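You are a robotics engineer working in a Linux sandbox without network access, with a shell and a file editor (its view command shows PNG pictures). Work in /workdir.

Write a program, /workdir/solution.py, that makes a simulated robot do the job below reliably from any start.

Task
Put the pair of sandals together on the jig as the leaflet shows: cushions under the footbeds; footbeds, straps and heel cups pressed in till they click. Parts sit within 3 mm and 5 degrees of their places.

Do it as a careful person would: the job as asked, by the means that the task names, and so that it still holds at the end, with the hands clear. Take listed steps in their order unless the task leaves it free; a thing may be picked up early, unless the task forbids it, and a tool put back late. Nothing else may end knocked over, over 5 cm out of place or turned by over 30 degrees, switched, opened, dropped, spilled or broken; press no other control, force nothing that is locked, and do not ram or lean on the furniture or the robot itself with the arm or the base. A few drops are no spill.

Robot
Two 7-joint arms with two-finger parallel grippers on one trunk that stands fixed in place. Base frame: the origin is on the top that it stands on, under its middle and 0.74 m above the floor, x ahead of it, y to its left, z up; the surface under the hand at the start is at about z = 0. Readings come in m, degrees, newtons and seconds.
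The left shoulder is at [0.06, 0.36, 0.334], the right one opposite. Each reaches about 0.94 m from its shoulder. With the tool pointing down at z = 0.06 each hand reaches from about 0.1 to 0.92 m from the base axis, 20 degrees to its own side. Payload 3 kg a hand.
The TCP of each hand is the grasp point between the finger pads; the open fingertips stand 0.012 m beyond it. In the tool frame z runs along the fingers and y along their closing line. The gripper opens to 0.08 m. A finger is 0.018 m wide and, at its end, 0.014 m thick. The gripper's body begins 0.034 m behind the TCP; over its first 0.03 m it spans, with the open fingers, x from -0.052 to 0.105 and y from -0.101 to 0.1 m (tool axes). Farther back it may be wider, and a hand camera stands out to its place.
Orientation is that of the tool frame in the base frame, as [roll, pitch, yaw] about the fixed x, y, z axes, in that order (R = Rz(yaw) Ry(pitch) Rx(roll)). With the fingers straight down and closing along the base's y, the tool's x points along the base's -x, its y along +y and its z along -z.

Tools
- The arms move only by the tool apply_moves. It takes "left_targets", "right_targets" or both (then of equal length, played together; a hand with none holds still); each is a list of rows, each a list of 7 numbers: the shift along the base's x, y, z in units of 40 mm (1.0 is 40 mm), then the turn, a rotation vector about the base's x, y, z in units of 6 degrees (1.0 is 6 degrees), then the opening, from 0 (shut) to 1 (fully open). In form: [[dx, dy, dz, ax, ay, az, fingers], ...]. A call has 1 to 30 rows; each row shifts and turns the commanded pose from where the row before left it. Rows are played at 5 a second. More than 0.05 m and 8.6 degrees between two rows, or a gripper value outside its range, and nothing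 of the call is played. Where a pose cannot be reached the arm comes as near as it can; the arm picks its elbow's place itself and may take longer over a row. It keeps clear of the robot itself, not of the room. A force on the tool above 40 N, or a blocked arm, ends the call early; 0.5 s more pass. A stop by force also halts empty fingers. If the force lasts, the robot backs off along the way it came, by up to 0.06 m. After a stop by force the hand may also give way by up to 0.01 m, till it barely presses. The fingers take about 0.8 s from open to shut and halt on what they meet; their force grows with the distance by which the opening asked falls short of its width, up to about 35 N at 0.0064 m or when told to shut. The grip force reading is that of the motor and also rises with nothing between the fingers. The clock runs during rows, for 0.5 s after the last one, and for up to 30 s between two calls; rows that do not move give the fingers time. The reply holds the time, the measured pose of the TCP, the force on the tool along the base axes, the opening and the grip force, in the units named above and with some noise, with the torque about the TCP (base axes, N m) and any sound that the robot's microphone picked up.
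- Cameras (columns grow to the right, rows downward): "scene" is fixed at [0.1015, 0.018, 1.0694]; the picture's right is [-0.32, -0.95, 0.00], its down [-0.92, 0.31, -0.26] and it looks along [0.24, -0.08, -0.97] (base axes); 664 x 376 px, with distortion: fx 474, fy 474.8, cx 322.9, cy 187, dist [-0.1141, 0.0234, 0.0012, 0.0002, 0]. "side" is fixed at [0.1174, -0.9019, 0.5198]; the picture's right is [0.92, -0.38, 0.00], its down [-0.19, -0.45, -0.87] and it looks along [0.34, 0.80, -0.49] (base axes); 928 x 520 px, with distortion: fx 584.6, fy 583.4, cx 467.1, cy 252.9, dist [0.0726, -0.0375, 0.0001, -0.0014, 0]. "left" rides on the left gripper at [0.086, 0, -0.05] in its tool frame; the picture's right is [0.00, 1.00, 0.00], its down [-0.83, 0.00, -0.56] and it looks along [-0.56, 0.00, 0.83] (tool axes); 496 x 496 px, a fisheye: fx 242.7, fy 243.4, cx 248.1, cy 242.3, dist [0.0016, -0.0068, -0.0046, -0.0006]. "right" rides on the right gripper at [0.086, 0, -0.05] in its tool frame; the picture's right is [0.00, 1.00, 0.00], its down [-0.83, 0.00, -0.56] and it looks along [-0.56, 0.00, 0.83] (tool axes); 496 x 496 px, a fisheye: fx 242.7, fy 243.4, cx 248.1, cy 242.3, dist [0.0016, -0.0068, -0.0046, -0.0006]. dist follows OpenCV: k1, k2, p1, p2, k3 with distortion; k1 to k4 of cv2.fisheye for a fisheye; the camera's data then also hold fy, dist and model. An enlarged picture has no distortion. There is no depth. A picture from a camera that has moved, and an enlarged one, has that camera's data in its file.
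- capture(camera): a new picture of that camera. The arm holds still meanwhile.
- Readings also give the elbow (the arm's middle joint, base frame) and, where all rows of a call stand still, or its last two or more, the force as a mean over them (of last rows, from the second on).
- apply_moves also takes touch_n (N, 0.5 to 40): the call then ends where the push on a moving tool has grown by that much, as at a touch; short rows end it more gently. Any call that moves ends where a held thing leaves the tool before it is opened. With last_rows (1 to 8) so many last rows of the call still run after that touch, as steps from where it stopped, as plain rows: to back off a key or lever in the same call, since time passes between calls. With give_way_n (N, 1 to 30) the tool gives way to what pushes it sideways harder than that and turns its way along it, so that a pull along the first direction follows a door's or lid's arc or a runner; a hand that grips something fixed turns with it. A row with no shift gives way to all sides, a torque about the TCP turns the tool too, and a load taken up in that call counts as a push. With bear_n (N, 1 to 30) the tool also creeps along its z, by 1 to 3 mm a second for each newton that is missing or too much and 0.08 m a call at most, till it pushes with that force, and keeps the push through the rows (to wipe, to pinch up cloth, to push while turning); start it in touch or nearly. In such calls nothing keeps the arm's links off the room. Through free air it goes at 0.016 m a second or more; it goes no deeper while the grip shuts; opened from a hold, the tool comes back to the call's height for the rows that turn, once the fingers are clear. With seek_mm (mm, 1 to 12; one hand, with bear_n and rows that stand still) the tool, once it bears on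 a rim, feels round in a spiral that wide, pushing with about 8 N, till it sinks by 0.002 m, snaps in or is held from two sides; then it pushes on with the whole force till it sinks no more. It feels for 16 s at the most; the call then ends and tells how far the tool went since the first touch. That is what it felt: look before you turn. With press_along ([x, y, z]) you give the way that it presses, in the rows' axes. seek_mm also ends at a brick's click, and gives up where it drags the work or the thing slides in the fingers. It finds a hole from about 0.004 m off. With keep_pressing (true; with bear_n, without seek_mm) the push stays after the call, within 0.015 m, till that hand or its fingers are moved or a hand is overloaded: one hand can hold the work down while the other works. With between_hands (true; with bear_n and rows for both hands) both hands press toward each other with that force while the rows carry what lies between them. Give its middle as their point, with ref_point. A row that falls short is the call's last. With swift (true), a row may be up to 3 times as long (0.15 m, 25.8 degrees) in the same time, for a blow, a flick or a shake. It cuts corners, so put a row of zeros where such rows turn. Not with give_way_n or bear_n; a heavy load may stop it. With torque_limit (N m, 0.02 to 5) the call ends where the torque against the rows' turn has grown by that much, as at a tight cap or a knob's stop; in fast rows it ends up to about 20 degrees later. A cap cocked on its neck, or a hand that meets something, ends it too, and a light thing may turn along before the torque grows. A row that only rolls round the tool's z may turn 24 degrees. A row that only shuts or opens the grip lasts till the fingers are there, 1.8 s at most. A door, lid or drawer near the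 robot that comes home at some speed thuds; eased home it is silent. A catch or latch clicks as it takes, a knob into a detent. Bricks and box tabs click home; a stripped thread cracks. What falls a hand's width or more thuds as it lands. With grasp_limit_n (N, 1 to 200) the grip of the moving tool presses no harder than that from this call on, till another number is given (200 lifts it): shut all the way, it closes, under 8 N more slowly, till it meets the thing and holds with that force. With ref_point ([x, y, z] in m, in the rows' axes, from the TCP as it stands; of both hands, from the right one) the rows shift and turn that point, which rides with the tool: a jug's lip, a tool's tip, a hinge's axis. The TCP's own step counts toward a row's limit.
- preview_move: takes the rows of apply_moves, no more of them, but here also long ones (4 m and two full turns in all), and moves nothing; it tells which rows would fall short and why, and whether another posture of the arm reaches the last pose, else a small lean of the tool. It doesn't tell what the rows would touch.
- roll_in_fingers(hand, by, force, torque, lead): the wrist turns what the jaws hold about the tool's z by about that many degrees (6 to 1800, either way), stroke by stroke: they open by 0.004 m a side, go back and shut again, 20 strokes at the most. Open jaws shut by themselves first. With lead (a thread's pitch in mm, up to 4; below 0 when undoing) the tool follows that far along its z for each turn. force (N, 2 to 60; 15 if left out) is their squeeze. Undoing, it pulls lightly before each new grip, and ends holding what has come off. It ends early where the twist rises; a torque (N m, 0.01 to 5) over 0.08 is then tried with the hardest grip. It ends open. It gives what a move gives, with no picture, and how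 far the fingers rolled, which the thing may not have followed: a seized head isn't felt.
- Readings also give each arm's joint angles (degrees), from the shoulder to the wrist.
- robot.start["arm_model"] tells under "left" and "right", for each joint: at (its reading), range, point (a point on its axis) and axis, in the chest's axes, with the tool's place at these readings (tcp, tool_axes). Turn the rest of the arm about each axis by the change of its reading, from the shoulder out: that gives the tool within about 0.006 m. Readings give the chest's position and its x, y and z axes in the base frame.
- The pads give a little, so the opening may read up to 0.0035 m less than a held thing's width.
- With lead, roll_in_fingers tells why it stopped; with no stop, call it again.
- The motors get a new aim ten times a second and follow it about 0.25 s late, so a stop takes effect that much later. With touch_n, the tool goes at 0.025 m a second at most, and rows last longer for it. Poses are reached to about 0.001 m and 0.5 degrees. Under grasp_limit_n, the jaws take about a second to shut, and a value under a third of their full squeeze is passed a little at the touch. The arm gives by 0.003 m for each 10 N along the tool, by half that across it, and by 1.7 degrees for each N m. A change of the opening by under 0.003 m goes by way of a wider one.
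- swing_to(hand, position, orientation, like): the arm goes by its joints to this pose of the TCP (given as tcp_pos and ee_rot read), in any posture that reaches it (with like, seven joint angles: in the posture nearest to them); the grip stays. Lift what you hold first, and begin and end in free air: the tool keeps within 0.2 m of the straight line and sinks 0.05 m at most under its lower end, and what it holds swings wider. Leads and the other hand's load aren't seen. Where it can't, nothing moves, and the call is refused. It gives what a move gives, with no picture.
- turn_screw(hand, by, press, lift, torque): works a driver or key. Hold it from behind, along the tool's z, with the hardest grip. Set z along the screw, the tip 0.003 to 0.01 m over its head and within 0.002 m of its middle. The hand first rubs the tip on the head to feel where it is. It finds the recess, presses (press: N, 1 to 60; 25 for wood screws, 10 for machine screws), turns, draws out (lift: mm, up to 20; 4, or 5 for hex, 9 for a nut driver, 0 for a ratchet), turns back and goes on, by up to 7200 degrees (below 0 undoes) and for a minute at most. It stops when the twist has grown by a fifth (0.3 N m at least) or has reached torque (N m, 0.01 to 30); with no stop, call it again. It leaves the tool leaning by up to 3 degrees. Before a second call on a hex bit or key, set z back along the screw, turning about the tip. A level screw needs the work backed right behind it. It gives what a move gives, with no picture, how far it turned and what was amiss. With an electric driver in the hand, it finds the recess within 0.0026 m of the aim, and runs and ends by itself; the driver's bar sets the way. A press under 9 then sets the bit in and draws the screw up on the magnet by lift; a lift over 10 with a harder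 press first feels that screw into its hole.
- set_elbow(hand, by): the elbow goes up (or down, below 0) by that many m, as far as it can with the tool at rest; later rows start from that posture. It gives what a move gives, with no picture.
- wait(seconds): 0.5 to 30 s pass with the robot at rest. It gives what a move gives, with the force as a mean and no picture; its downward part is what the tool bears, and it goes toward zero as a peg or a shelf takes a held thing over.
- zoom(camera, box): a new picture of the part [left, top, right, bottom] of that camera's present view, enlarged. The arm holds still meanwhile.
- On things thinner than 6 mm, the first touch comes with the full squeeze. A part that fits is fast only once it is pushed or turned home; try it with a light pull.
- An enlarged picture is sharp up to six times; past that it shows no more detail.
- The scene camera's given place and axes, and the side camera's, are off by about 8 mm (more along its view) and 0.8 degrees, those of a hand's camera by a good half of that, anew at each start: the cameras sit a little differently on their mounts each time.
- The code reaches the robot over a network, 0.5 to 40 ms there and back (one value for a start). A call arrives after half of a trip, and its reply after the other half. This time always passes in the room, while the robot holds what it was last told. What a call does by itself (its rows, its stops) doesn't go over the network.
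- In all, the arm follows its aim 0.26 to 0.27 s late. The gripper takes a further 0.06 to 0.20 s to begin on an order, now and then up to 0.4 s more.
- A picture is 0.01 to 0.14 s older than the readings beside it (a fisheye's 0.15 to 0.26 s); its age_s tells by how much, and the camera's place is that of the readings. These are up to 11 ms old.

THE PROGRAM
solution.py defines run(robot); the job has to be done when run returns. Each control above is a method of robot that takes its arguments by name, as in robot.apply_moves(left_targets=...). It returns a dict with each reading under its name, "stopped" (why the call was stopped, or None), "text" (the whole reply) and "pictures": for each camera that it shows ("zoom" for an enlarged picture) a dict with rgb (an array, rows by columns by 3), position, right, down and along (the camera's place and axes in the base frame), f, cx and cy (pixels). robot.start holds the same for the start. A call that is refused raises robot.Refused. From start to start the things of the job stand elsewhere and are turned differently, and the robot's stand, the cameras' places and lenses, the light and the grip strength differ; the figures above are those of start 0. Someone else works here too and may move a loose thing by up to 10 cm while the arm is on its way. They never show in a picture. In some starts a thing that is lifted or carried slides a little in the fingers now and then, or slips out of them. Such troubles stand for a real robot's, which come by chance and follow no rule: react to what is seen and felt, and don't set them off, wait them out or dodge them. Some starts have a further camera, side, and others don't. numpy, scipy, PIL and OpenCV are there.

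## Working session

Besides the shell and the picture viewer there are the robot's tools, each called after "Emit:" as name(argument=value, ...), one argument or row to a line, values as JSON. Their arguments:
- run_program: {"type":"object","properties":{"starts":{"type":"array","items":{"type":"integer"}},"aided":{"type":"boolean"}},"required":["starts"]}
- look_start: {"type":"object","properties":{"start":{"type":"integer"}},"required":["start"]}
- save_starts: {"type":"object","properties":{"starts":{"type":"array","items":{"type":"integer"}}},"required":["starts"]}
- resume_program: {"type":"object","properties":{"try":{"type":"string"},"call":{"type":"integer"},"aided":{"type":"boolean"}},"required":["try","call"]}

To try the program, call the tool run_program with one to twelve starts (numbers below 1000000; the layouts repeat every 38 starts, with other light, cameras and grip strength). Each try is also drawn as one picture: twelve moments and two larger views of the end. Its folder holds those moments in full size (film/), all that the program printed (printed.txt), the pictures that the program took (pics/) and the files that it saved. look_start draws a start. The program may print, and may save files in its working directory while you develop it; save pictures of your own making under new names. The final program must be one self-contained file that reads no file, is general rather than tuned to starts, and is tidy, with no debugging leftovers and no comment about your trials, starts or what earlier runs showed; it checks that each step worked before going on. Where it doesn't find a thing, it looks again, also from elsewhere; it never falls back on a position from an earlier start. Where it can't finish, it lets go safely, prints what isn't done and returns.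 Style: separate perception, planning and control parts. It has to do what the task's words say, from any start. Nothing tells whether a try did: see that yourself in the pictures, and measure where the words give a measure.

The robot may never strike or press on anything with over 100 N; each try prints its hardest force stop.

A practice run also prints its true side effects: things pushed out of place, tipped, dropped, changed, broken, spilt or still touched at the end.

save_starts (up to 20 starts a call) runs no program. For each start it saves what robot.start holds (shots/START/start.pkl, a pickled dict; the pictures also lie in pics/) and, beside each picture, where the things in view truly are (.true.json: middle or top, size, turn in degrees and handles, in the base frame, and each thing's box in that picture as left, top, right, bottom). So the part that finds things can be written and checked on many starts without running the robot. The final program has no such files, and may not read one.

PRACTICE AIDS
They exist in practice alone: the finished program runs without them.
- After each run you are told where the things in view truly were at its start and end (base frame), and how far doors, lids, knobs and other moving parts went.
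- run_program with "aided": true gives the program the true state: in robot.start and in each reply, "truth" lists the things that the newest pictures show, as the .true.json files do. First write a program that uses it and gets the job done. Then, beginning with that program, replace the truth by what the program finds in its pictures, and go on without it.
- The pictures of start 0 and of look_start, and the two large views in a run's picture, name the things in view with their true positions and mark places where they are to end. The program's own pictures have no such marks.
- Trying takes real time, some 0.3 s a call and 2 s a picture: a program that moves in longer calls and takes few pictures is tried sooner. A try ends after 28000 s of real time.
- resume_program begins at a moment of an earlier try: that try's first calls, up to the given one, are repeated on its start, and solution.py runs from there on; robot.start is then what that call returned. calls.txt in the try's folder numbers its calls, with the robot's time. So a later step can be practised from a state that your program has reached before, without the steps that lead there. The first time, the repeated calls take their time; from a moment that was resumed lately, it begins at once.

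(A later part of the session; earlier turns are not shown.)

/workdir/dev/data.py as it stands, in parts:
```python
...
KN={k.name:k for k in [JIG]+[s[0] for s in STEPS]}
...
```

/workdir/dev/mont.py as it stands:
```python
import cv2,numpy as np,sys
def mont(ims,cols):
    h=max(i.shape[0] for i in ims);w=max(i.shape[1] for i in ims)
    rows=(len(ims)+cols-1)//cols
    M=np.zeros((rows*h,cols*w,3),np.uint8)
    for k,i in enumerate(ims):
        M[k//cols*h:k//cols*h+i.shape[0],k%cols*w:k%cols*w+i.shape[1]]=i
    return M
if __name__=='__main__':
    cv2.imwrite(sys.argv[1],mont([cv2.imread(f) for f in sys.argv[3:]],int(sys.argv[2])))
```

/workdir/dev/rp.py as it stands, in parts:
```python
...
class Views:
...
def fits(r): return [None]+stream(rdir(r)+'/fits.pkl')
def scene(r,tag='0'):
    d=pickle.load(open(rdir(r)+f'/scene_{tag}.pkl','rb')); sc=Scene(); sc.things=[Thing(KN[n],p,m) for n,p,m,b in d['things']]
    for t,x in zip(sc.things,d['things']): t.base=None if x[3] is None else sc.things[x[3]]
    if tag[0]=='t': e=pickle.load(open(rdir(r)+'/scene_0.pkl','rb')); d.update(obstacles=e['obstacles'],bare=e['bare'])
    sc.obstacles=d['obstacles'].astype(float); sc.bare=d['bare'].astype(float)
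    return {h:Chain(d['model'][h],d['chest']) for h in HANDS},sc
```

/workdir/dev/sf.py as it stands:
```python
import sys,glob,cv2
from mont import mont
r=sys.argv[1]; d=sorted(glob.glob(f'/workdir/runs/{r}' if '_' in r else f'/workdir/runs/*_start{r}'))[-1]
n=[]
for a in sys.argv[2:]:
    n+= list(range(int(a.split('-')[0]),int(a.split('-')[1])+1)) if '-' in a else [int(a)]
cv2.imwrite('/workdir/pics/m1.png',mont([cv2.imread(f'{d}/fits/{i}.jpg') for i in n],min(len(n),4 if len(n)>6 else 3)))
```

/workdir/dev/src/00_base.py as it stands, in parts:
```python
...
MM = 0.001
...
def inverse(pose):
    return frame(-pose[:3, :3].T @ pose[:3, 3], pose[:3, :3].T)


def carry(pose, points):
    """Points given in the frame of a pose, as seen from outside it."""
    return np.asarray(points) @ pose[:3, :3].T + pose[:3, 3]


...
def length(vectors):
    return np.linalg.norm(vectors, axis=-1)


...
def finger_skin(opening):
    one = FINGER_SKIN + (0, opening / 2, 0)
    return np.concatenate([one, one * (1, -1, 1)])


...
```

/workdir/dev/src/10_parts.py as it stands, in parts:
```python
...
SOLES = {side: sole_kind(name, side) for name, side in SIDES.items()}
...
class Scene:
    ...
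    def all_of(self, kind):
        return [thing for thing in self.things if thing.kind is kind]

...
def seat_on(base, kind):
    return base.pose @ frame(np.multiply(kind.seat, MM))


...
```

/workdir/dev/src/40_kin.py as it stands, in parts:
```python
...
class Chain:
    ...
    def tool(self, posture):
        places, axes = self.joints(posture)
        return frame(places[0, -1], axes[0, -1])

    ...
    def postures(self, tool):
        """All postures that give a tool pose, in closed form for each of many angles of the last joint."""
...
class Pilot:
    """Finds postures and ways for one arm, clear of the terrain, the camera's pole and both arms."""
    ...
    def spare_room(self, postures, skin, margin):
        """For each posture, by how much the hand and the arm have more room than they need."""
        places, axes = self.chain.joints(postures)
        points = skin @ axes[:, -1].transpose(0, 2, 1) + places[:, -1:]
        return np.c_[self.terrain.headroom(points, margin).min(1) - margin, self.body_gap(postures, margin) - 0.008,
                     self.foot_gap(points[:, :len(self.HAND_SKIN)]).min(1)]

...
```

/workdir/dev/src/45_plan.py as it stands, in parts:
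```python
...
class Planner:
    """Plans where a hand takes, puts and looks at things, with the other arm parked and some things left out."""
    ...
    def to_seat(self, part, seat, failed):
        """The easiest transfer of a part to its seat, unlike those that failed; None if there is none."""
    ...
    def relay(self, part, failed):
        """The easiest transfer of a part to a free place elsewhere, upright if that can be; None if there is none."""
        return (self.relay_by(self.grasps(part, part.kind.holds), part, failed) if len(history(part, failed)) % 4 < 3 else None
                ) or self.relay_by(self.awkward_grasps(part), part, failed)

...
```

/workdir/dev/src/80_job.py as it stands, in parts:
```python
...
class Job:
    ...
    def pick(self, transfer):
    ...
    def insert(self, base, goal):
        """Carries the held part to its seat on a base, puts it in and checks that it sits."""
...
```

View /workdir/pics/m1.png

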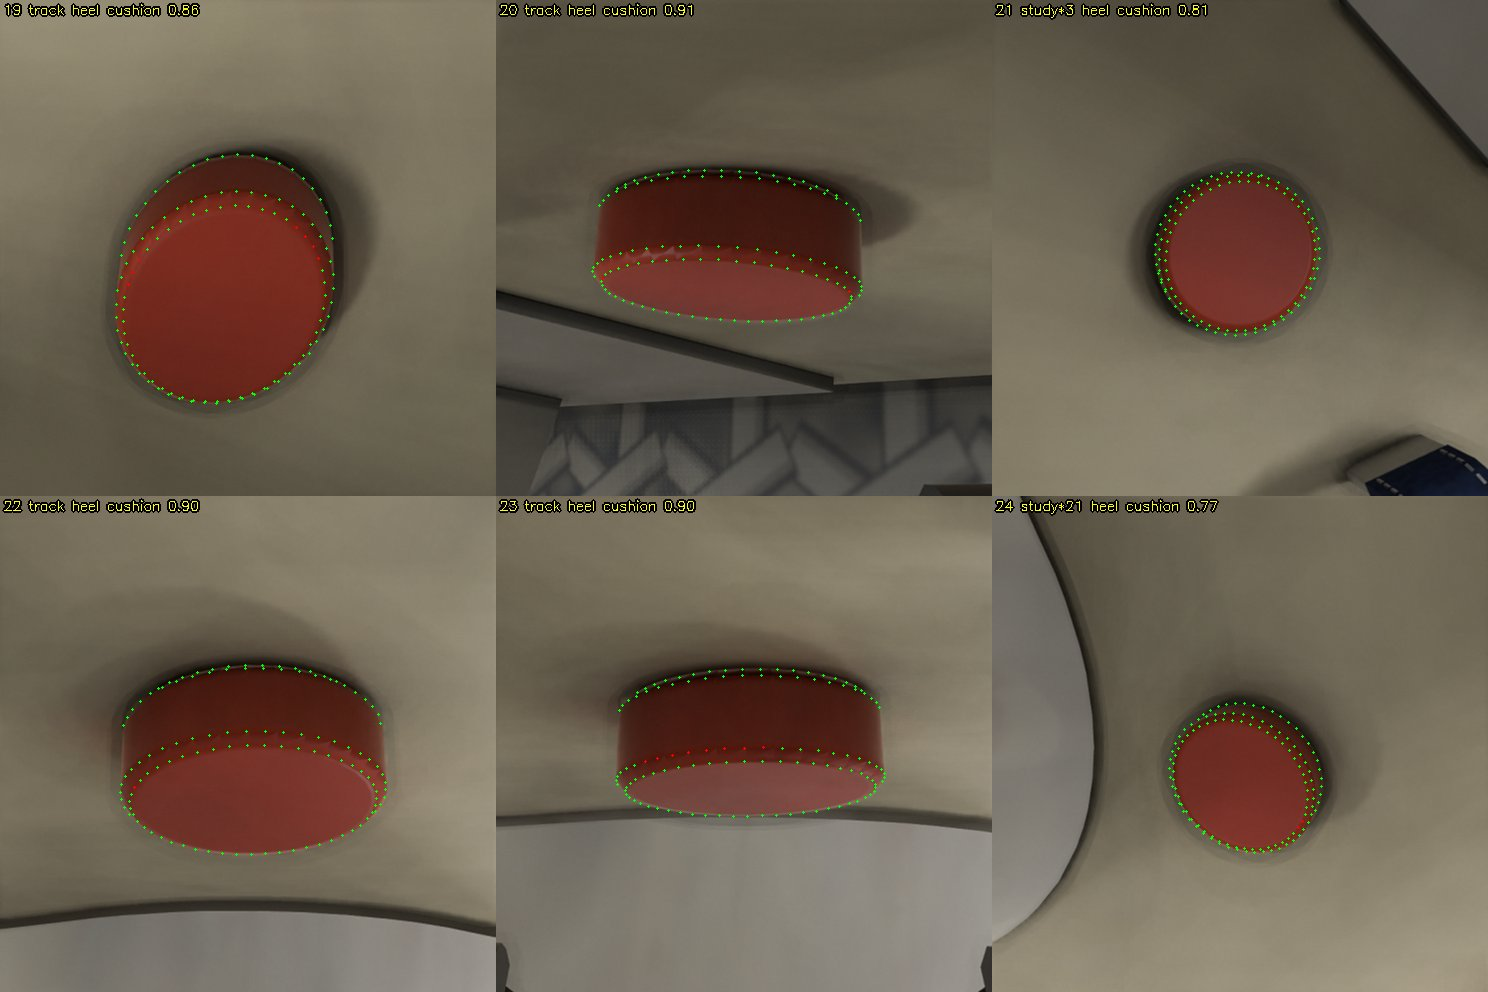

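View /workdir/runs/031_start8/film/00_0s.png

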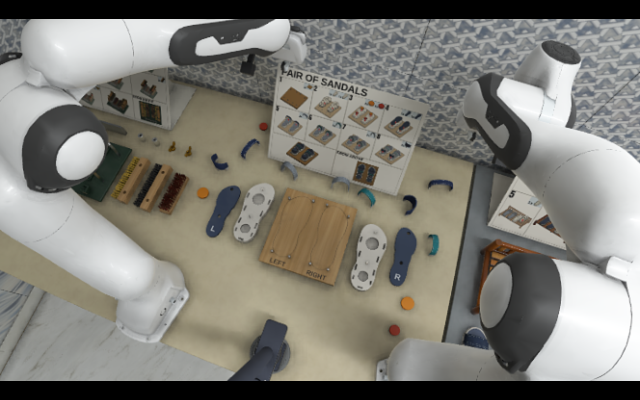

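```bash
cd /workdir/dev; cat > grasplog.py <<'E'
from rp import *
import re,sys
for d in sorted(sum((glob.glob(f'/workdir/runs/{a}*_start*') for a in sys.argv[2:]),[])):
    r=d.split('/')[-1]; F=fits(r); V=Views(r).D; last=None; L=open(d+'/dev.txt').read().split('\n')
    for i,l in enumerate(L):
        if ' pick ' in l: pk=l
        m=re.search(r'#(\d+) track',l)
        if m: last=int(m[1])
        m=re.search(r'apply 1x \[0. 0. 0.\] f0  \[(.*?)\] F (\[.*?\]) op ([\d.]+)',l)
        if m and last and sys.argv[1] in F[last]['kind']:
            f=F[last]; k=KN[f['kind']]; tool=V[f['views'][0]-1]['tool'].copy()
            tool[:3,3]=eval(re.search(r'(\[[-\d., ]*\]) F',L[i-1])[1])
            p=carry(inverse(tool)@f['out'][0],k.shape.middle)/MM; up=tool[2,:3]
            if up[2]>-.97: continue
            tips=carry(tool,finger_skin(.028)); n=len(tips)//2
            nxt=next((x for x in L[i+1:] if 'SETBACK' in x or ' pick ' in x or 'END' in x),'')
            print(r,k.name,'mid in tool',p.round(1),'tilt',round(np.degrees(np.arctan2(up[0],-up[2]))),'roll',round(np.degrees(np.arcsin(up[1])),1),'tips',(np.array([tips[:n,2].min(),tips[n:,2].min()])/MM).round(1),'op',m[3],nxt[8:75] if 'SETB' in nxt else 'ok')
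E
python grasplog.py cushion 026 027 028 031
```

```text
026_start0 heel cushion mid in tool [-0.2 -0.  11.1] tilt 0 roll 0.1 tips [3.6 3.5] op 0.0262 ok
026_start0 ball cushion mid in tool [ 2.6 -0.3 12.1] tilt -14 roll -0.3 tips [2.3 2.5] op 0.0341 ok
026_start0 heel cushion mid in tool [ 0.  -0.3 11.8] tilt 0 roll -0.3 tips [3.2 3.4] op 0.0264 ok
026_start0 ball cushion mid in tool [-3.  -0.5 13.4] tilt 14 roll 0.1 tips [4.1 4. ] op 0.0346 SETBACK in insert : the ball cushion slipped out of the fingers [ 1
026_start0 ball cushion mid in tool [ 0.1  0.1 11.1] tilt 0 roll 0.0 tips [3.2 3.2] op 0.0341 ok
026_start1 heel cushion mid in tool [-0.2  0.2 10.9] tilt 0 roll 0.0 tips [3.2 3.2] op 0.0265 ok
026_start1 ball cushion mid in tool [-0.6  0.1 11.6] tilt 0 roll -0.0 tips [3.3 3.3] op 0.0343 ok
026_start1 ball cushion mid in tool [ 0.2  0.  11.7] tilt 0 roll 0.0 tips [3.9 3.9] op 0.0339 ok
026_start12 heel cushion mid in tool [ 0.1 -0.1 12.2] tilt 0 roll 0.3 tips [4.6 4.3] op 0.0258 ok
026_start12 ball cushion mid in tool [-0.1  0.  11.3] tilt 0 roll 0.2 tips [3.4 3.3] op 0.0342 ok
026_start14 heel cushion mid in tool [ 0.6 -0.1 11.2] tilt 0 roll -0.1 tips [3.1 3.2] op 0.0267 ok
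026_start14 ball cushion mid in tool [ 0.1 -0.4 11.8] tilt 0 roll 0.2 tips [3.8 3.7] op 0.0344 ok
027_start12 ball cushion mid in tool [ 0.1  0.  12. ] tilt 0 roll -0.0 tips [3.9 3.9] op 0.0341 ok
027_start12 heel cushion mid in tool [-3.6 -0.1 13.4] tilt 14 roll -0.0 tips [4.3 4.3] op 0.0262 ok
027_start19 heel cushion mid in tool [ 3.3 -0.2 13. ] tilt -14 roll 0.0 tips [4.1 4.1] op 0.0264 SETBACK in insert : as it sits in the fingers it can't be put in [ 
027_start19 heel cushion mid in tool [-28.6   1.4  71. ] tilt -14 roll 0.0 tips [52.7 52.7] op 0.0001 SETBACK in set_down : the heel cushion slipped out of the fingers [
027_start19 heel cushion mid in tool [ 2.9  0.2 12.1] tilt -14 roll 0.0 tips [3.6 3.6] op 0.0261 ok
027_start19 ball cushion mid in tool [ 0.3  0.3 10.9] tilt 0 roll -0.1 tips [3.2 3.3] op 0.0343 ok
027_start19 ball cushion mid in tool [-2.6  0.4 12.8] tilt 14 roll -0.3 tips [2.7 3. ] op 0.0339 SETBACK in insert : the ball cushion slipped out of the fingers [-5
027_start19 ball cushion mid in tool [ -53.  -228.7   91.1] tilt 14 roll -0.3 tips [89.7 90. ] op 0.0 SETBACK in insert : the ball cushion slipped out of the fingers [-5
027_start19 ball cushion mid in tool [-0.5 -0.5 12. ] tilt 0 roll 0.2 tips [45.  44.9] op 0.0342 ok
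027_start27 heel cushion mid in tool [-0.4 -0.2 11.6] tilt 0 roll 0.1 tips [3.7 3.6] op 0.0265 SETBACK in insert : the heel cushion slipped out of the fingers [ 3
027_start27 heel cushion mid in tool [11.9 21.6 68.5] tilt 0 roll 0.1 tips [60.6 60.5] op 0.0003 SETBACK in insert : the heel cushion slipped out of the fingers [ 3
027_start27 heel cushion mid in tool [ 0.3  0.2 11.3] tilt 0 roll -0.1 tips [3.5 3.6] op 0.0264 ok
027_start27 ball cushion mid in tool [-0.2  0.  10.6] tilt 0 roll -0.1 tips [2.7 2.8] op 0.0345 SETBACK in insert : the ball cushion slipped out of the fingers [  
027_start27 ball cushion mid in tool [ 43.8 106.4 118.7] tilt 0 roll -0.1 tips [111.  111.1] op 0.0 SETBACK in insert : the ball cushion slipped out of the fingers [  
027_start27 ball cushion mid in tool [-0.2 -0.4 11.7] tilt 0 roll 0.1 tips [4.  3.9] op 0.0345 ok
027_start27 heel cushion mid in tool [-0.3  0.2 11.4] tilt 0 roll -0.0 tips [3.6 3.6] op 0.0263 SETBACK in insert : the heel cushion slipped out of the fingers [ 6
027_start27 heel cushion mid in tool [ -79.2 -231.1  101.8] tilt 0 roll -0.0 tips [94. 94.] op 0.0002 SETBACK in insert : the heel cushion slipped out of the fingers [ 6
027_start27 heel cushion mid in tool [ 0.2 -0.5 12. ] tilt 0 roll -0.0 tips [4.5 4.5] op 0.0262 ok
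027_start27 ball cushion mid in tool [-2.6 -0.1 12.5] tilt 14 roll -0.0 tips [2.9 2.9] op 0.0343 SETBACK in insert : the ball cushion slipped out of the fingers [ 4
027_start27 ball cushion mid in tool [ 96.6  -3.1 167.3] tilt 14 roll -0.0 tips [129.1 129.1] op 0.0 SETBACK in insert : the ball cushion slipped out of the fingers [ 4
027_start27 ball cushion mid in tool [ 0.4 -0.1 11.4] tilt 0 roll 0.2 tips [3.6 3.5] op 0.0343 ok
027_start29 heel cushion mid in tool [-0.4 -0.3 12.6] tilt 0 roll -0.3 tips [4.4 4.7] op 0.0263 ok
027_start29 ball cushion mid in tool [-0.4 -0.3 11.4] tilt 0 roll -0.1 tips [3.4 3.5] op 0.0344 SETBACK in insert : the ball cushion slipped out of the fingers [ 2
027_start29 ball cushion mid in tool [ -5.8 113.3  75.9] tilt 0 roll -0.1 tips [68.1 68.2] op 0.0 SETBACK in insert : the ball cushion slipped out of the fingers [ 2
027_start29 ball cushion mid in tool [-0.2  0.2 11.9] tilt 0 roll 0.2 tips [3.8 3.7] op 0.0345 ok
027_start29 ball cushion mid in tool [ 0.2  0.5 12.4] tilt 0 roll 0.0 tips [4.6 4.6] op 0.0346 ok
027_start5 ball cushion mid in tool [-0.4 -0.3 10.8] tilt 0 roll -0.1 tips [3.3 3.4] op 0.0344 SETBACK in insert : the ball cushion slipped out of the fingers [  
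027_start5 ball cushion mid in tool [-34.3 256.6  95. ] tilt 0 roll -0.1 tips [88.2 88.3] op 0.0 SETBACK in insert : the ball cushion slipped out of the fingers [  
027_start5 ball cushion mid in tool [ 0.3 -0.5 11.6] tilt 0 roll -0.1 tips [3.6 3.7] op 0.0342 ok
027_start5 heel cushion mid in tool [-2.8  0.4 12.9] tilt 14 roll 0.1 tips [3.8 3.7] op 0.0263 SETBACK in insert : the heel cushion slipped out of the fingers [-3
027_start5 heel cushion mid in tool [ 197.  -185.5  145.8] tilt 14 roll 0.1 tips [84.7 84.6] op 0.0002 SETBACK in insert : the heel cushion slipped out of the fingers [-3
027_start5 ball cushion mid in tool [-0.1  0.5 11.5] tilt 0 roll 0.0 tips [4.2 4.2] op 0.0342 ok
027_start8 ball cushion mid in tool [ 0.5  0.2 11.3] tilt 0 roll -0.3 tips [3.2 3.5] op 0.0345 ok
027_start9 heel cushion mid in tool [-0.2  0.3 11.6] tilt 0 roll 0.0 tips [3.8 3.8] op 0.0261 SETBACK in insert : the heel cushion slipped out of the fingers [ 3
027_start9 heel cushion mid in tool [-67.9 223.   61.5] tilt 0 roll 0.0 tips [53.8 53.8] op 0.0 SETBACK in insert : the heel cushion slipped out of the fingers [ 3
027_start9 heel cushion mid in tool [-0.1  0.2 11.8] tilt 0 roll 0.1 tips [3.1 3. ] op 0.0263 ok
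027_start9 ball cushion mid in tool [-0.1  0.  11.9] tilt 0 roll -0.0 tips [4. 4.] op 0.034 ok
027_start9 ball cushion mid in tool [-0.2  0.  11.1] tilt 0 roll -0.4 tips [2.7 3. ] op 0.0348 SETBACK in insert : the ball cushion slipped out of the fingers [-1
027_start9 ball cushion mid in tool [ -23.9 -236.5   79.8] tilt 0 roll -0.4 tips [69.7 70. ] op 0.0 SETBACK in insert : the ball cushion slipped out of the fingers [-1Traceback (most recent call last):
  File "/workdir/dev/grasplog.py", line 4, in <module>
    r=d.split('/')[-1]; F=fits(r); V=Views(r).D; last=None; L=open(d+'/dev.txt').read().split('\n')
                          ~~~~^^^
  File "/workdir/dev/rp.py", line 16, in fits
    def fits(r): return [None]+stream(rdir(r)+'/fits.pkl')
                               ~~~~~~^^^^^^^^^^^^^^^^^^^^^
  File "/workdir/dev/rp.py", line 6, in stream
    with open(f,'rb') as h:
         ~~~~^^^^^^^^
FileNotFoundError: [Errno 2] No such file or directory: '/workdir/runs/028_start30/fits.pkl'
```

```bash
cd /workdir/dev; sed -i 's/if up\[2\]>-.97: continue/if up[2]<-.96 or length(p)>50: continue/' grasplog.py; python grasplog.py cushion 026 027 031
```

```text
026_start1 heel cushion mid in tool [-5.1  0.2 12.5] tilt 23 roll -0.1 tips [3.  3.1] op 0.0262 ok
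026_start12 heel cushion mid in tool [ 5.4  0.2 12.8] tilt -23 roll 0.1 tips [3.2 3.1] op 0.0262 ok
026_start12 ball cushion mid in tool [ 4.9  0.1 12.2] tilt -23 roll 0.0 tips [2.6 2.6] op 0.0342 ok
026_start14 heel cushion mid in tool [-5.5 -0.1 12.2] tilt 23 roll -0.1 tips [2.9 3. ] op 0.0263 SETBACK in insert : it doesn't sit right [-24. -12.   2. 170.   4. 
027_start12 heel cushion mid in tool [ 5.6  0.1 12.7] tilt -23 roll -0.2 tips [3.1 3.2] op 0.0261 SETBACK in insert : the heel cushion slipped out of the fingers [ 4
027_start12 ball cushion mid in tool [-10.4   0.3   9.1] tilt 48 roll 0.1 tips [4.5 4.4] op 0.0341 ok
027_start19 heel cushion mid in tool [-5.8 -0.2 12.7] tilt 23 roll -0.2 tips [3.6 3.7] op 0.0264 ok
027_start29 heel cushion mid in tool [-7.4 -0.1 12.3] tilt 32 roll -0.2 tips [3.5 3.7] op 0.0265 SETBACK in insert : the heel cushion slipped out of the fingers [55
027_start29 heel cushion mid in tool [-5.5 -0.1 12.1] tilt 23 roll -0.1 tips [3.5 3.6] op 0.0264 ok
027_start5 heel cushion mid in tool [ 4.8  0.4 11.5] tilt -23 roll 0.0 tips [2. 2.] op 0.0264 SETBACK in insert : the heel cushion slipped out of the fingers [ 3
027_start5 heel cushion mid in tool [-7.5 -0.2 12.1] tilt 28 roll 6.3 tips [7.8 3.1] op 0.0264 ok
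027_start5 ball cushion mid in tool [-7.6  0.1  9.3] tilt 48 roll 17.4 tips [18.7  5.9] op 0.0345 ok
027_start8 heel cushion mid in tool [-10.3  -0.2   8.7] tilt 48 roll -0.3 tips [2.8 3. ] op 0.0266 ok
027_start9 heel cushion mid in tool [-10.6   0.5   9.6] tilt 48 roll -0.4 tips [2.9 3.2] op 0.0267 ok
031_start15 heel cushion mid in tool [-1.2 19.2 14.4] tilt -32 roll -0.1 tips [0.9 1. ] op 0.0263 ok
031_start17 ball cushion mid in tool [ 5.5  0.1 12.9] tilt -23 roll -0.1 tips [3.3 3.4] op 0.0341 SETBACK in insert : as it sits in the fingers it can't be put in [ 
031_start17 ball cushion mid in tool [-2.5 -3.1 15.3] tilt -32 roll -0.0 tips [1.1 1.1] op 0.0342 ok
031_start21 heel cushion mid in tool [ 0.4 20.6 15.7] tilt -26 roll -0.2 tips [3.3 3.5] op 0.0241 SETBACK in pick : the heel cushion slipped out of the fingers [ -50
031_start21 heel cushion mid in tool [-6.5 20.4 12.9] tilt 50 roll 0.8 tips [2.8 2.2] op 0.0267 ok
031_start21 heel cushion mid in tool [-6.5 -0.3 12.3] tilt 28 roll -0.1 tips [3.5 3.6] op 0.0264 ok
031_start25 ball cushion mid in tool [ 7.6 -0.4 11.7] tilt -32 roll 0.1 tips [3.6 3.5] op 0.0341 ok
031_start25 heel cushion mid in tool [-9.5  2.2 13.4] tilt 54 roll 0.5 tips [5.3 5. ] op 0.0261 ok
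031_start30 heel cushion mid in tool [-9.6 -1.7 13.1] tilt 35 roll -0.1 tips [5. 5.] op 0.0263 ok
031_start30 heel cushion mid in tool [-1.3  0.2 15.7] tilt -31 roll -0.5 tips [2.2 2.6] op 0.0259 ok
031_start30 ball cushion mid in tool [ 5.7  0.  12.8] tilt -24 roll 0.1 tips [3.5 3.4] op 0.0342 ok
031_start8 heel cushion mid in tool [ 8.7 15.  13.2] tilt -34 roll -6.2 tips [3.8 8.5] op 0.0 SETBACK in pick : the heel cushion isn't between the fingers as it 
031_start8 heel cushion mid in tool [ 0.5  1.5 15.3] tilt -31 roll 0.8 tips [3.  2.5] op 0.0 SETBACK in pick : the heel cushion isn't between the fingers as it 
031_start8 heel cushion mid in tool [ 8.4  3.8 13.8] tilt -34 roll -7.7 tips [3.2 8.9] op 0.0 SETBACK in pick : the heel cushion isn't between the fingers as it 
031_start8 heel cushion mid in tool [ 5.  -0.3 11.8] tilt -31 roll 0.2 tips [3.5 3.4] op 0.0265 ok
```

```bash
cd /workdir/dev; cat t_plan.py; cat t_stuck.py; cat ed.py; cat drops.py; sed -n '137,142p;165,171p;184,186p' ../runs/031_start8/dev.txt | cut -c1-200; cat > /tmp/a.py <<'E'
import sys; sys.path.insert(0,'/workdir/dev')
from rp import *
ch,sc=scene('031_start8','t264')
part=[t for t in sc.things if length(t.middle-(.62,.26,0))<.03][0]
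P=Planner(ch,sc,part); t=P.to_seat(part,seat_on(sc.all_of(SOLES[-1])[0],part.kind),[]) or P.relay(part,[])
print(t.hand,t.cost,t.pick.tool,t.pick.lift)
q=t.pick.postures[np.argsort(t.pick.costs)[:5]]
print(np.degrees(q).round()); print(P.pilots[t.hand].spare_room(q,Pilot.HAND_SKIN,.006))
E
timeout 200 python /tmp/a.py
```

```text
from rp import *
import time,sys
def scene_for(s):
    st=pickle.load(open(f'/workdir/shots/{s}/start.pkl','rb'))
    chains={h:Chain(st['arm_model'][h],st['chest position']) for h in HANDS}
    sc=Scene(); 
    for t in truth(s):
        k=tkind(t['name']); p=tpose(t)
        if t['tilt']>5: p=frame((*t['centre'][:2],0),turn(2,t['yaw']*DEG))@rests(k)[1]
        sc.things.append(Thing(k,p))
    j=sc.all_of(JIG)[0].middle
    an=[t.middle[0] for t in sc.all_of(STRAPS[2])]
    x0=max(.535,max(an)+.04) if s!=25 else .5
    P=lattice(np.arange(x0,x0+.15,.003),j[1]+np.arange(-.21,.21,.003)); W=lattice([.76],np.arange(-1,.7,.003),[1.])
    sc.obstacles=np.r_[np.c_[P,(P[:,0]-x0)*1.73],W,lattice(np.arange(-.05,.08,.003),np.arange(-.04,.04,.003),[.1])]
    sc.bare=lattice(np.arange(.1,.66,.005),j[1]+np.arange(-.42,.42,.005),[0])
    return chains,sc
def desc(t):
    i=[h.point is t.hold.point and h.width==t.hold.width for h in t.part.kind.holds].index(True)
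    return f"{t.hand[0]}{i or ''}{'~%d'%t.hold.gape if t.hold.gape else ''}{'/%d'%round(180-lean(t.pick.tool)/DEG) if t.pick.tool[2,2]>-.999 else ''}:{t.cost:.0f}"
def fetch(chains,sc,part,seat):
    o=[]
    for _ in range(6):
        P=Planner(chains,sc,part); t=P.to_seat(part,seat,())
        if t: return ''.join(o)+desc(t)
        t=P.relay(part,()) or P.clearance(part,())
        if not t: break
        b=Planner(chains,sc,t.part).berth(t.hand,t.part.kind,t.hold,in_fingers(t.pick.tool,t.part,t.hold),[carry(t.goal,t.part.kind.shape.middle)*(1,1,0)],t.pick.postures)
        o.append(f"[{'' if t.part is part else t.part.kind.name+' '}{desc(t)}>{b.rest[0,3]:.2f},{b.rest[1,3]:.2f} L{lean(b.pose)/DEG:.0f}/{lean(b.rest)/DEG:.0f} T{180-lean(b.stop.tool)/DEG:.0f}]"); t.part.pose=b.rest
    return ''.join(o)+f'NONE[{part.kind.name} {part.middle[:2]}]'
if __name__=='__main__':
  for s in sys.argv[1:]:
    chains,sc=scene(s) if '_' in s else scene_for(int(s)); t0=time.time(); o=[]
    for kind,side in STEPS:
        base=sc.base_for(kind,side); seat=seat_on(base,kind); parts=sc.loose(kind)
        if not parts: o.append('.'); continue
        part=max(parts,key=lambda p:p.middle[1]); o.append(fetch(chains,sc,part,seat))
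        part.pose=seat; part.base=base
    print(s,' '.join(o),round(time.time()-t0),flush=True)
from t_plan import *
for r,k,side in (('027_start12',FOOTBEDS[-1],-1),('027_start9',CUP,1),('027_start5',STRAPS[1],1)):
    ch,sc=scene(r,'end'); t=time.time(); print(r,fetch(ch,sc,sc.loose(k)[0],seat_on(sc.base_for(k,side),k)),round(time.time()-t))
def ed(f,*pairs):
    p='/workdir/dev/src/'+f if not f.startswith('/') else f; s=open(p).read()
    for a,b in zip(pairs[::2],pairs[1::2]):
        assert s.count(a)==1,(s.count(a),a); s=s.replace(a,b)
    open(p,'w').write(s)
def between(f,a,b,new):
    p='/workdir/dev/src/'+f; s=open(p).read(); i=s.index(a); j=s.index(b,i+1) if b else len(s)
    open(p,'w').write(s[:i]+new+s[j:])

# practice only: let go of some parts on their way, to exercise the recovery
_R=np.random.default_rng(); _DROP=[False]; _step=Job.step; _swing=Arm.swing
def _s(self,kind,side):
    _DROP[0]=_R.random()<.55; return _step(self,kind,side)
Job.step=_s
def _w(self,posture,*a):
    if _DROP[0] and _J[0].mover.load:
        _DROP[0]=False; _swing(self,self.posture+_R.uniform(.15,.9)*(posture-self.posture)); _log('INJECTED DROP')
        self.grip(WIDEST); self.body.rest(); self.grip(0); self.body.let_slip=True; return 'the held thing left the tool'
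    return _swing(self,posture,*a)
Arm.swing=_w
  264.2 pick left heel cushion at [0.62 0.26 0.01] lean 8 hold [0. 0. 6.] w28 tilt 27 cost 19.4 lift 0.140
  282.0     apply 3x [ 5.  -0.5 50. ] f80 {'touch_n': 5} [0.5544, 0.3074, 0.1695] F [0.4, 0.7, 0.2] op 0.0801   
  282.0 SETBACK in pick : there is no way to a pose [  7.   4.   1. 145.  55.  18.  92.]
  282.0 pick left heel cushion at [0.62 0.26 0.01] lean 8 hold [0. 0. 6.] w28 tilt 27 cost 25.4 lift 0.140
  297.7     apply 3x [ 5.  -0.5 50. ] f80 {'touch_n': 5} [0.5602, 0.3068, 0.2216] F [0.2, -0.2, 0.3] op 0.0801   
  297.7 SETBACK in pick : there is no way to a pose [  6.  -3.   0. 145.  42.  23. 104.]
  333.6 study heel cushion [ 0.15 -0.31  0.01] 1.66
  340.4     swing   [0.2795, -0.3119, 0.2089] F [0.6, 1.2, -1.3] op 0.0799   [  36.   45.   48.   86.  -35.   63. -107.]
  342.5     swing   [0.2089, -0.279, 0.1379] F [0.6, 0.0, -0.9] op 0.0799   [  28.   53.   60.  100.  -52.   60. -164.]
  345.7     swing   [0.331, -0.2193, 0.2587] F [-0.6, 0.3, 0.3] op 0.0799   [  26.   16.   42.  120.  -62.   34. -150.]
  347.1     swing   [0.1264, -0.2263, 0.1213] F [-0.1, -0.3, 0.1] op 0.0799   [  48.   28.   28.  128.  -60.    5. -140.]
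  353.9     apply 3x [ 2.2  4.5 50. ] f80 {'touch_n': 5} [0.1297, -0.2214, 0.1715] F [0.1, 0.3, 0.3] op 0.0799   
  353.9 SETBACK in study : there is no way to a pose [  35.   22.   43.  132.  -48.   10. -152.]
  379.0 pick left heel cushion at [0.62 0.26 0.01] lean 8 hold [0. 0. 6.] w28 tilt 27 cost 31.4 lift 0.140
  411.6     apply 3x [ 4.3  2.5 50. ] f80 {'touch_n': 5} [0.2161, -0.2707, 0.187] F [0.0, -0.4, 0.3] op 0.0799   
  411.6 SETBACK in pick : there is no way to a pose [  24.   49.   64.  100.  -49.   64. -165.]
left 18.270458774416376 [[-0.5    0.853  0.15   0.626]
 [ 0.717  0.504 -0.482  0.264]
 [-0.486 -0.134 -0.863  0.022]
 [ 0.     0.     0.     1.   ]] 0.14
[[ 35.  21. -42. 129. -32.  28.  82.]
 [ 29.  20. -35. 128. -37.  29.  85.]
 [ 40.  23. -46. 129. -28.  27.  79.]
 [ 21.  18. -27. 128. -41.  31.  88.]
 [ 44.  25. -50. 129. -23.  26.  76.]]
[[0.042 0.187 0.342]
 [0.042 0.187 0.342]
 [0.042 0.187 0.342]
 [0.042 0.187 0.342]
 [0.042 0.187 0.342]]
```

```bash
cd /workdir/runs; grep -B7 "SETBACK" 031_start29/dev.txt | cut -c1-200; grep -B14 -A3 "sit right" 031_start21/dev.txt | cut -c1-220
```

```text
  537.2     swing   [0.436, -0.443, 0.0819] F [0.5, 0.9, -0.6] op 0.056   [ -14.    7.    2.  158.   -1.   15. -115.]
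  538.4     apply 1x [0. 0. 0.] f80  [0.4365, -0.4433, 0.0825] F [0.1, -0.8, -1.0] op 0.0802   
  539.4   #79 track toe strap e0.82 c0.85 s1.00 d [ 0.1 -0.4 -0.2  0.   0.   0.1] TRUE-err [-0.4  0.  -0.2] yaw -0.2 tilt 0.0/0 
  540.8     apply 3x [  0.1  -0.7 -34.7] f80  [0.4374, -0.4453, 0.0497] F [-1.9, 0.4, 6.2] op 0.0802   
  541.8   #80 track toe strap e0.76 c0.94 s1.00 d [-0.3  0.2 -0.2  0.   0.  -0.1] TRUE-err [-0.7  0.2 -0.5] yaw -0.3 tilt 0.0/0 
  542.9     apply 5x [ -1.4   1.6 -21.9] f80 {'touch_n': 6} [0.4375, -0.4453, 0.0494] F [-0.5, 0.1, 1.6] op 0.0802 row 2 (right hand): TOUCH  
  543.8     apply 2x [ 0.   0.  33.1] f80  [0.4394, -0.4441, 0.0825] F [-1.6, 0.3, -0.5] op 0.0802   
  543.8 SETBACK in pick : the hand met something on its way down [ -16.    7.    4.  158.   -0.   15. -116.]
--
  550.2   #81 track toe strap e0.81 c0.96 s1.00 d [ 1.2 -0.5 -0.1  0.   0.  -0.1] TRUE-err [ 0.5 -0.3 -0.6] yaw -0.5 tilt 0.0/0 
  551.6     apply 3x [  1.3  -0.4 -35.2] f80  [0.4371, -0.4434, 0.0453] F [0.1, -0.8, -0.3] op 0.0802   
  552.6   #82 track toe strap e0.76 c0.96 s1.00 d [ 0.  -0.3 -0.   0.   0.   0.1] TRUE-err [ 0.5 -0.6 -0.6] yaw -0.4 tilt 0.0/0 
  554.0     apply 4x [  0.6  -1.3 -18.1] f80 {'touch_n': 6} [0.4388, -0.4449, 0.0287] F [-0.2, 0.3, 0.1] op 0.0802   
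  554.8     apply 1x [-1.3  0.3 -1.3] f80  [0.4372, -0.4449, 0.0272] F [-0.8, -0.6, -0.3] op 0.0802   
  556.5     apply 1x [0. 0. 0.] f0  [0.4371, -0.445, 0.027] F [0.6, 1.0, -0.1] op 0.0699   
  558.5     apply 3x [ 0.   0.  55.6] f0  [0.4364, -0.4438, 0.0848] F [0.6, -0.2, -0.2] op 0.0001 row 3 (right hand): the held thing left the tool  
  558.5 SETBACK in pick : the toe strap slipped out of the fingers [-13.   6.   1. 158.   1.  15.  63.]
--
  615.9     apply 1x [ 0.7 -1.   0.7] f0  [0.3865, -0.0969, 0.0746] F [0.2, -0.5, -0.5] op 0.0701   
  618.5     apply 11x [ -0.4   0.1 -18. ] f0 {'touch_n': 5} [0.3855, -0.0968, 0.0608] F [0.0, 0.9, 1.5] op 0.0701 row 11 (right hand): TOUCH ['heard: snap'] 
  619.5     apply 1x [0. 0. 0.] f80  [0.3842, -0.0977, 0.0605] F [0.6, 0.6, 0.6] op 0.0798   
  621.7     apply 3x [ 0.   0.  55.3] f80  [0.3842, -0.0974, 0.1168] F [0.5, -0.1, 0.4] op 0.0798   
  621.7 step ======== instep strap -1 real 732 cpu 124
  621.7 pick left instep strap at [0.64 0.21 0.03] lean 0 hold [ 0.  0. 52.] w16 tilt 26 cost 14.2 lift 0.140
  638.9     swing   [0.4393, -0.3596, 0.6276] F [0.3, 0.4, -0.3] op 0.0798   [  1. -25.  -1. 100.  -0. 105.   0.]
  638.9 SETBACK in pick : there is no way to a pose [  0. -25.   0. 100.  -0. 105.   0.]
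  638.9 pick left instep strap at [0.64 0.21 0.03] lean 0 hold [ 0. 13. 50.] w16 tilt 33 cost 16.8 lift 0.140
  638.9 SETBACK in pick : there is no way to a pose [  0. -25.   0. 100.  -0. 105.   0.]
  792.5   #96 measure_load toe strap e0.73 c0.86 s0.91 d [ 0.7 -0.4  0.5 -0.7 -0.5  0. ] TRUE-err [0.8 0.  0.1] yaw 0.1 tilt 0.5/0 
  792.5 insert 
  795.7     swing   [0.3845, -0.3473, 0.1179] F [-0.5, 1.1, -0.5] op 0.0701   [  4.  10.  -2. 142.   1.  69.   1.]
  796.7   #97 measure_load*1 toe strap e0.66 c0.67 s0.94 d [-1.4 -0.5 -3.1 -0.9  5.9 -0.1] TRUE-err [0.4 0.  0.4] yaw 0.1 tilt 5.6/2 
  796.7   #98 track right sole e0.90 c0.80 s0.74 d [ 0.9 -0.   0.   0.  -0.  -0.1] TRUE-err [-0.1 -0.5  0.2] yaw -0.1 tilt 0.1/0 
  798.6     apply 1x [-0.5  1.3  0.8] f0  [0.3851, -0.3447, 0.1187] F [-0.3, -0.2, 0.9] op 0.0701   
  800.0     apply 4x [ -1.   -1.3 -42.1] f0  [0.3836, -0.3452, 0.0755] F [0.9, -0.5, 0.3] op 0.0701   
  801.0   #99 measure_load toe strap e0.68 c0.77 s0.96 d [ 0.  -0.1  0.1  0.1  0.5  0.1] TRUE-err [0.5 0.1 1.1] yaw -0.2 tilt 0.7/3 
  801.0   #100 track right sole e0.89 c0.76 s0.65 d [-0.1 -0.1 -0.  -0.   0.   0. ] TRUE-err [-0.2 -0.6  0.2] yaw -0.0 tilt 0.1/0 
  802.1     apply 1x [ 0.1 -0.7 -1.8] f0  [0.3839, -0.3451, 0.0742] F [0.6, -0.9, 0.6] op 0.0701   
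  802.8     apply 1x [-0.1 -0.8 -0.7] f0  [0.3842, -0.3461, 0.0732] F [0.1, 0.6, -0.1] op 0.0701   
  805.4     apply 11x [ -0.4   0.2 -17.2] f0 {'touch_n': 5} [0.3833, -0.3471, 0.061] F [1.1, 0.2, 1.5] op 0.0701 row 10 (right hand): TOUCH ['heard: snap'] 
  806.3     apply 1x [0. 0. 0.] f80  [0.3833, -0.3471, 0.061] F [0.0, 0.3, -0.5] op 0.0802  ['heard: pop'] 
  808.7     apply 3x [ 0.   0.  57.7] f80  [0.3832, -0.3491, 0.1198] F [0.3, 0.0, -0.4] op 0.0802   
  808.7 SETBACK in insert : it doesn't sit right [  3.   6.  -2. 146.   1.  62.   0.]
  808.7 pick left toe strap at [ 0.39 -0.35  0.05] lean 0 hold [ 0.  0. 24.] w71 tilt 0 cost 3.7 lift 0.055
  811.2     swing   [0.4388, -0.36, 0.6268] F [1.0, -0.5, 0.4] op 0.0802   [  0. -25.  -0. 100.  -0. 105.  -0.]
  814.0     swing   [0.4622, 0.048, 0.3312] F [0.4, -0.3, 0.4] op 0.0749   [ 43.  14.  -5.  99.  -0.  99. -52.]
```

```bash
cd /workdir/dev; cat > /tmp/a.py <<'E'
import sys; sys.path.insert(0,'/workdir/dev')
from rp import *
ch,sc=scene('031_start29','t621')
part=[t for t in sc.things if length(t.middle-(.64,.21,.03))<.03][0]
P=Planner(ch,sc,part); t=P.to_seat(part,seat_on(sc.all_of(SOLES[-1])[0],part.kind),[]) or P.relay(part,[])
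print(t.hand,t.cost,t.pick.tool,t.pick.lift)
q=t.pick.postures[np.argsort(t.pick.costs)[:3]]
print(np.degrees(q).round()); print(P.pilots[t.hand].spare_room(q,Pilot.HAND_SKIN,.006))
print(carry(t.pick.tool,Pilot.HAND_SKIN)[:,0].max(), sc.obstacles[sc.obstacles[:,2]>1.5,0].min())
E
timeout 200 python /tmp/a.py; python sf.py 031_start29 79-82
```

```text
left 14.85175414989552 [[ 0.182  0.971  0.158  0.636]
 [ 0.916 -0.109 -0.386  0.208]
 [-0.358  0.214 -0.909  0.056]
 [ 0.     0.     0.     1.   ]] 0.14
[[-37.  16.  25. 124. -49.  37. 124.]
 [-23.  15.  11. 124. -44.  34. 121.]
 [-10.  14.  -2. 125. -39.  32. 118.]]
[[0.164 0.2   0.367]
 [0.164 0.217 0.367]
 [0.164 0.232 0.367]]
0.733649762822534 0.74072265625
```

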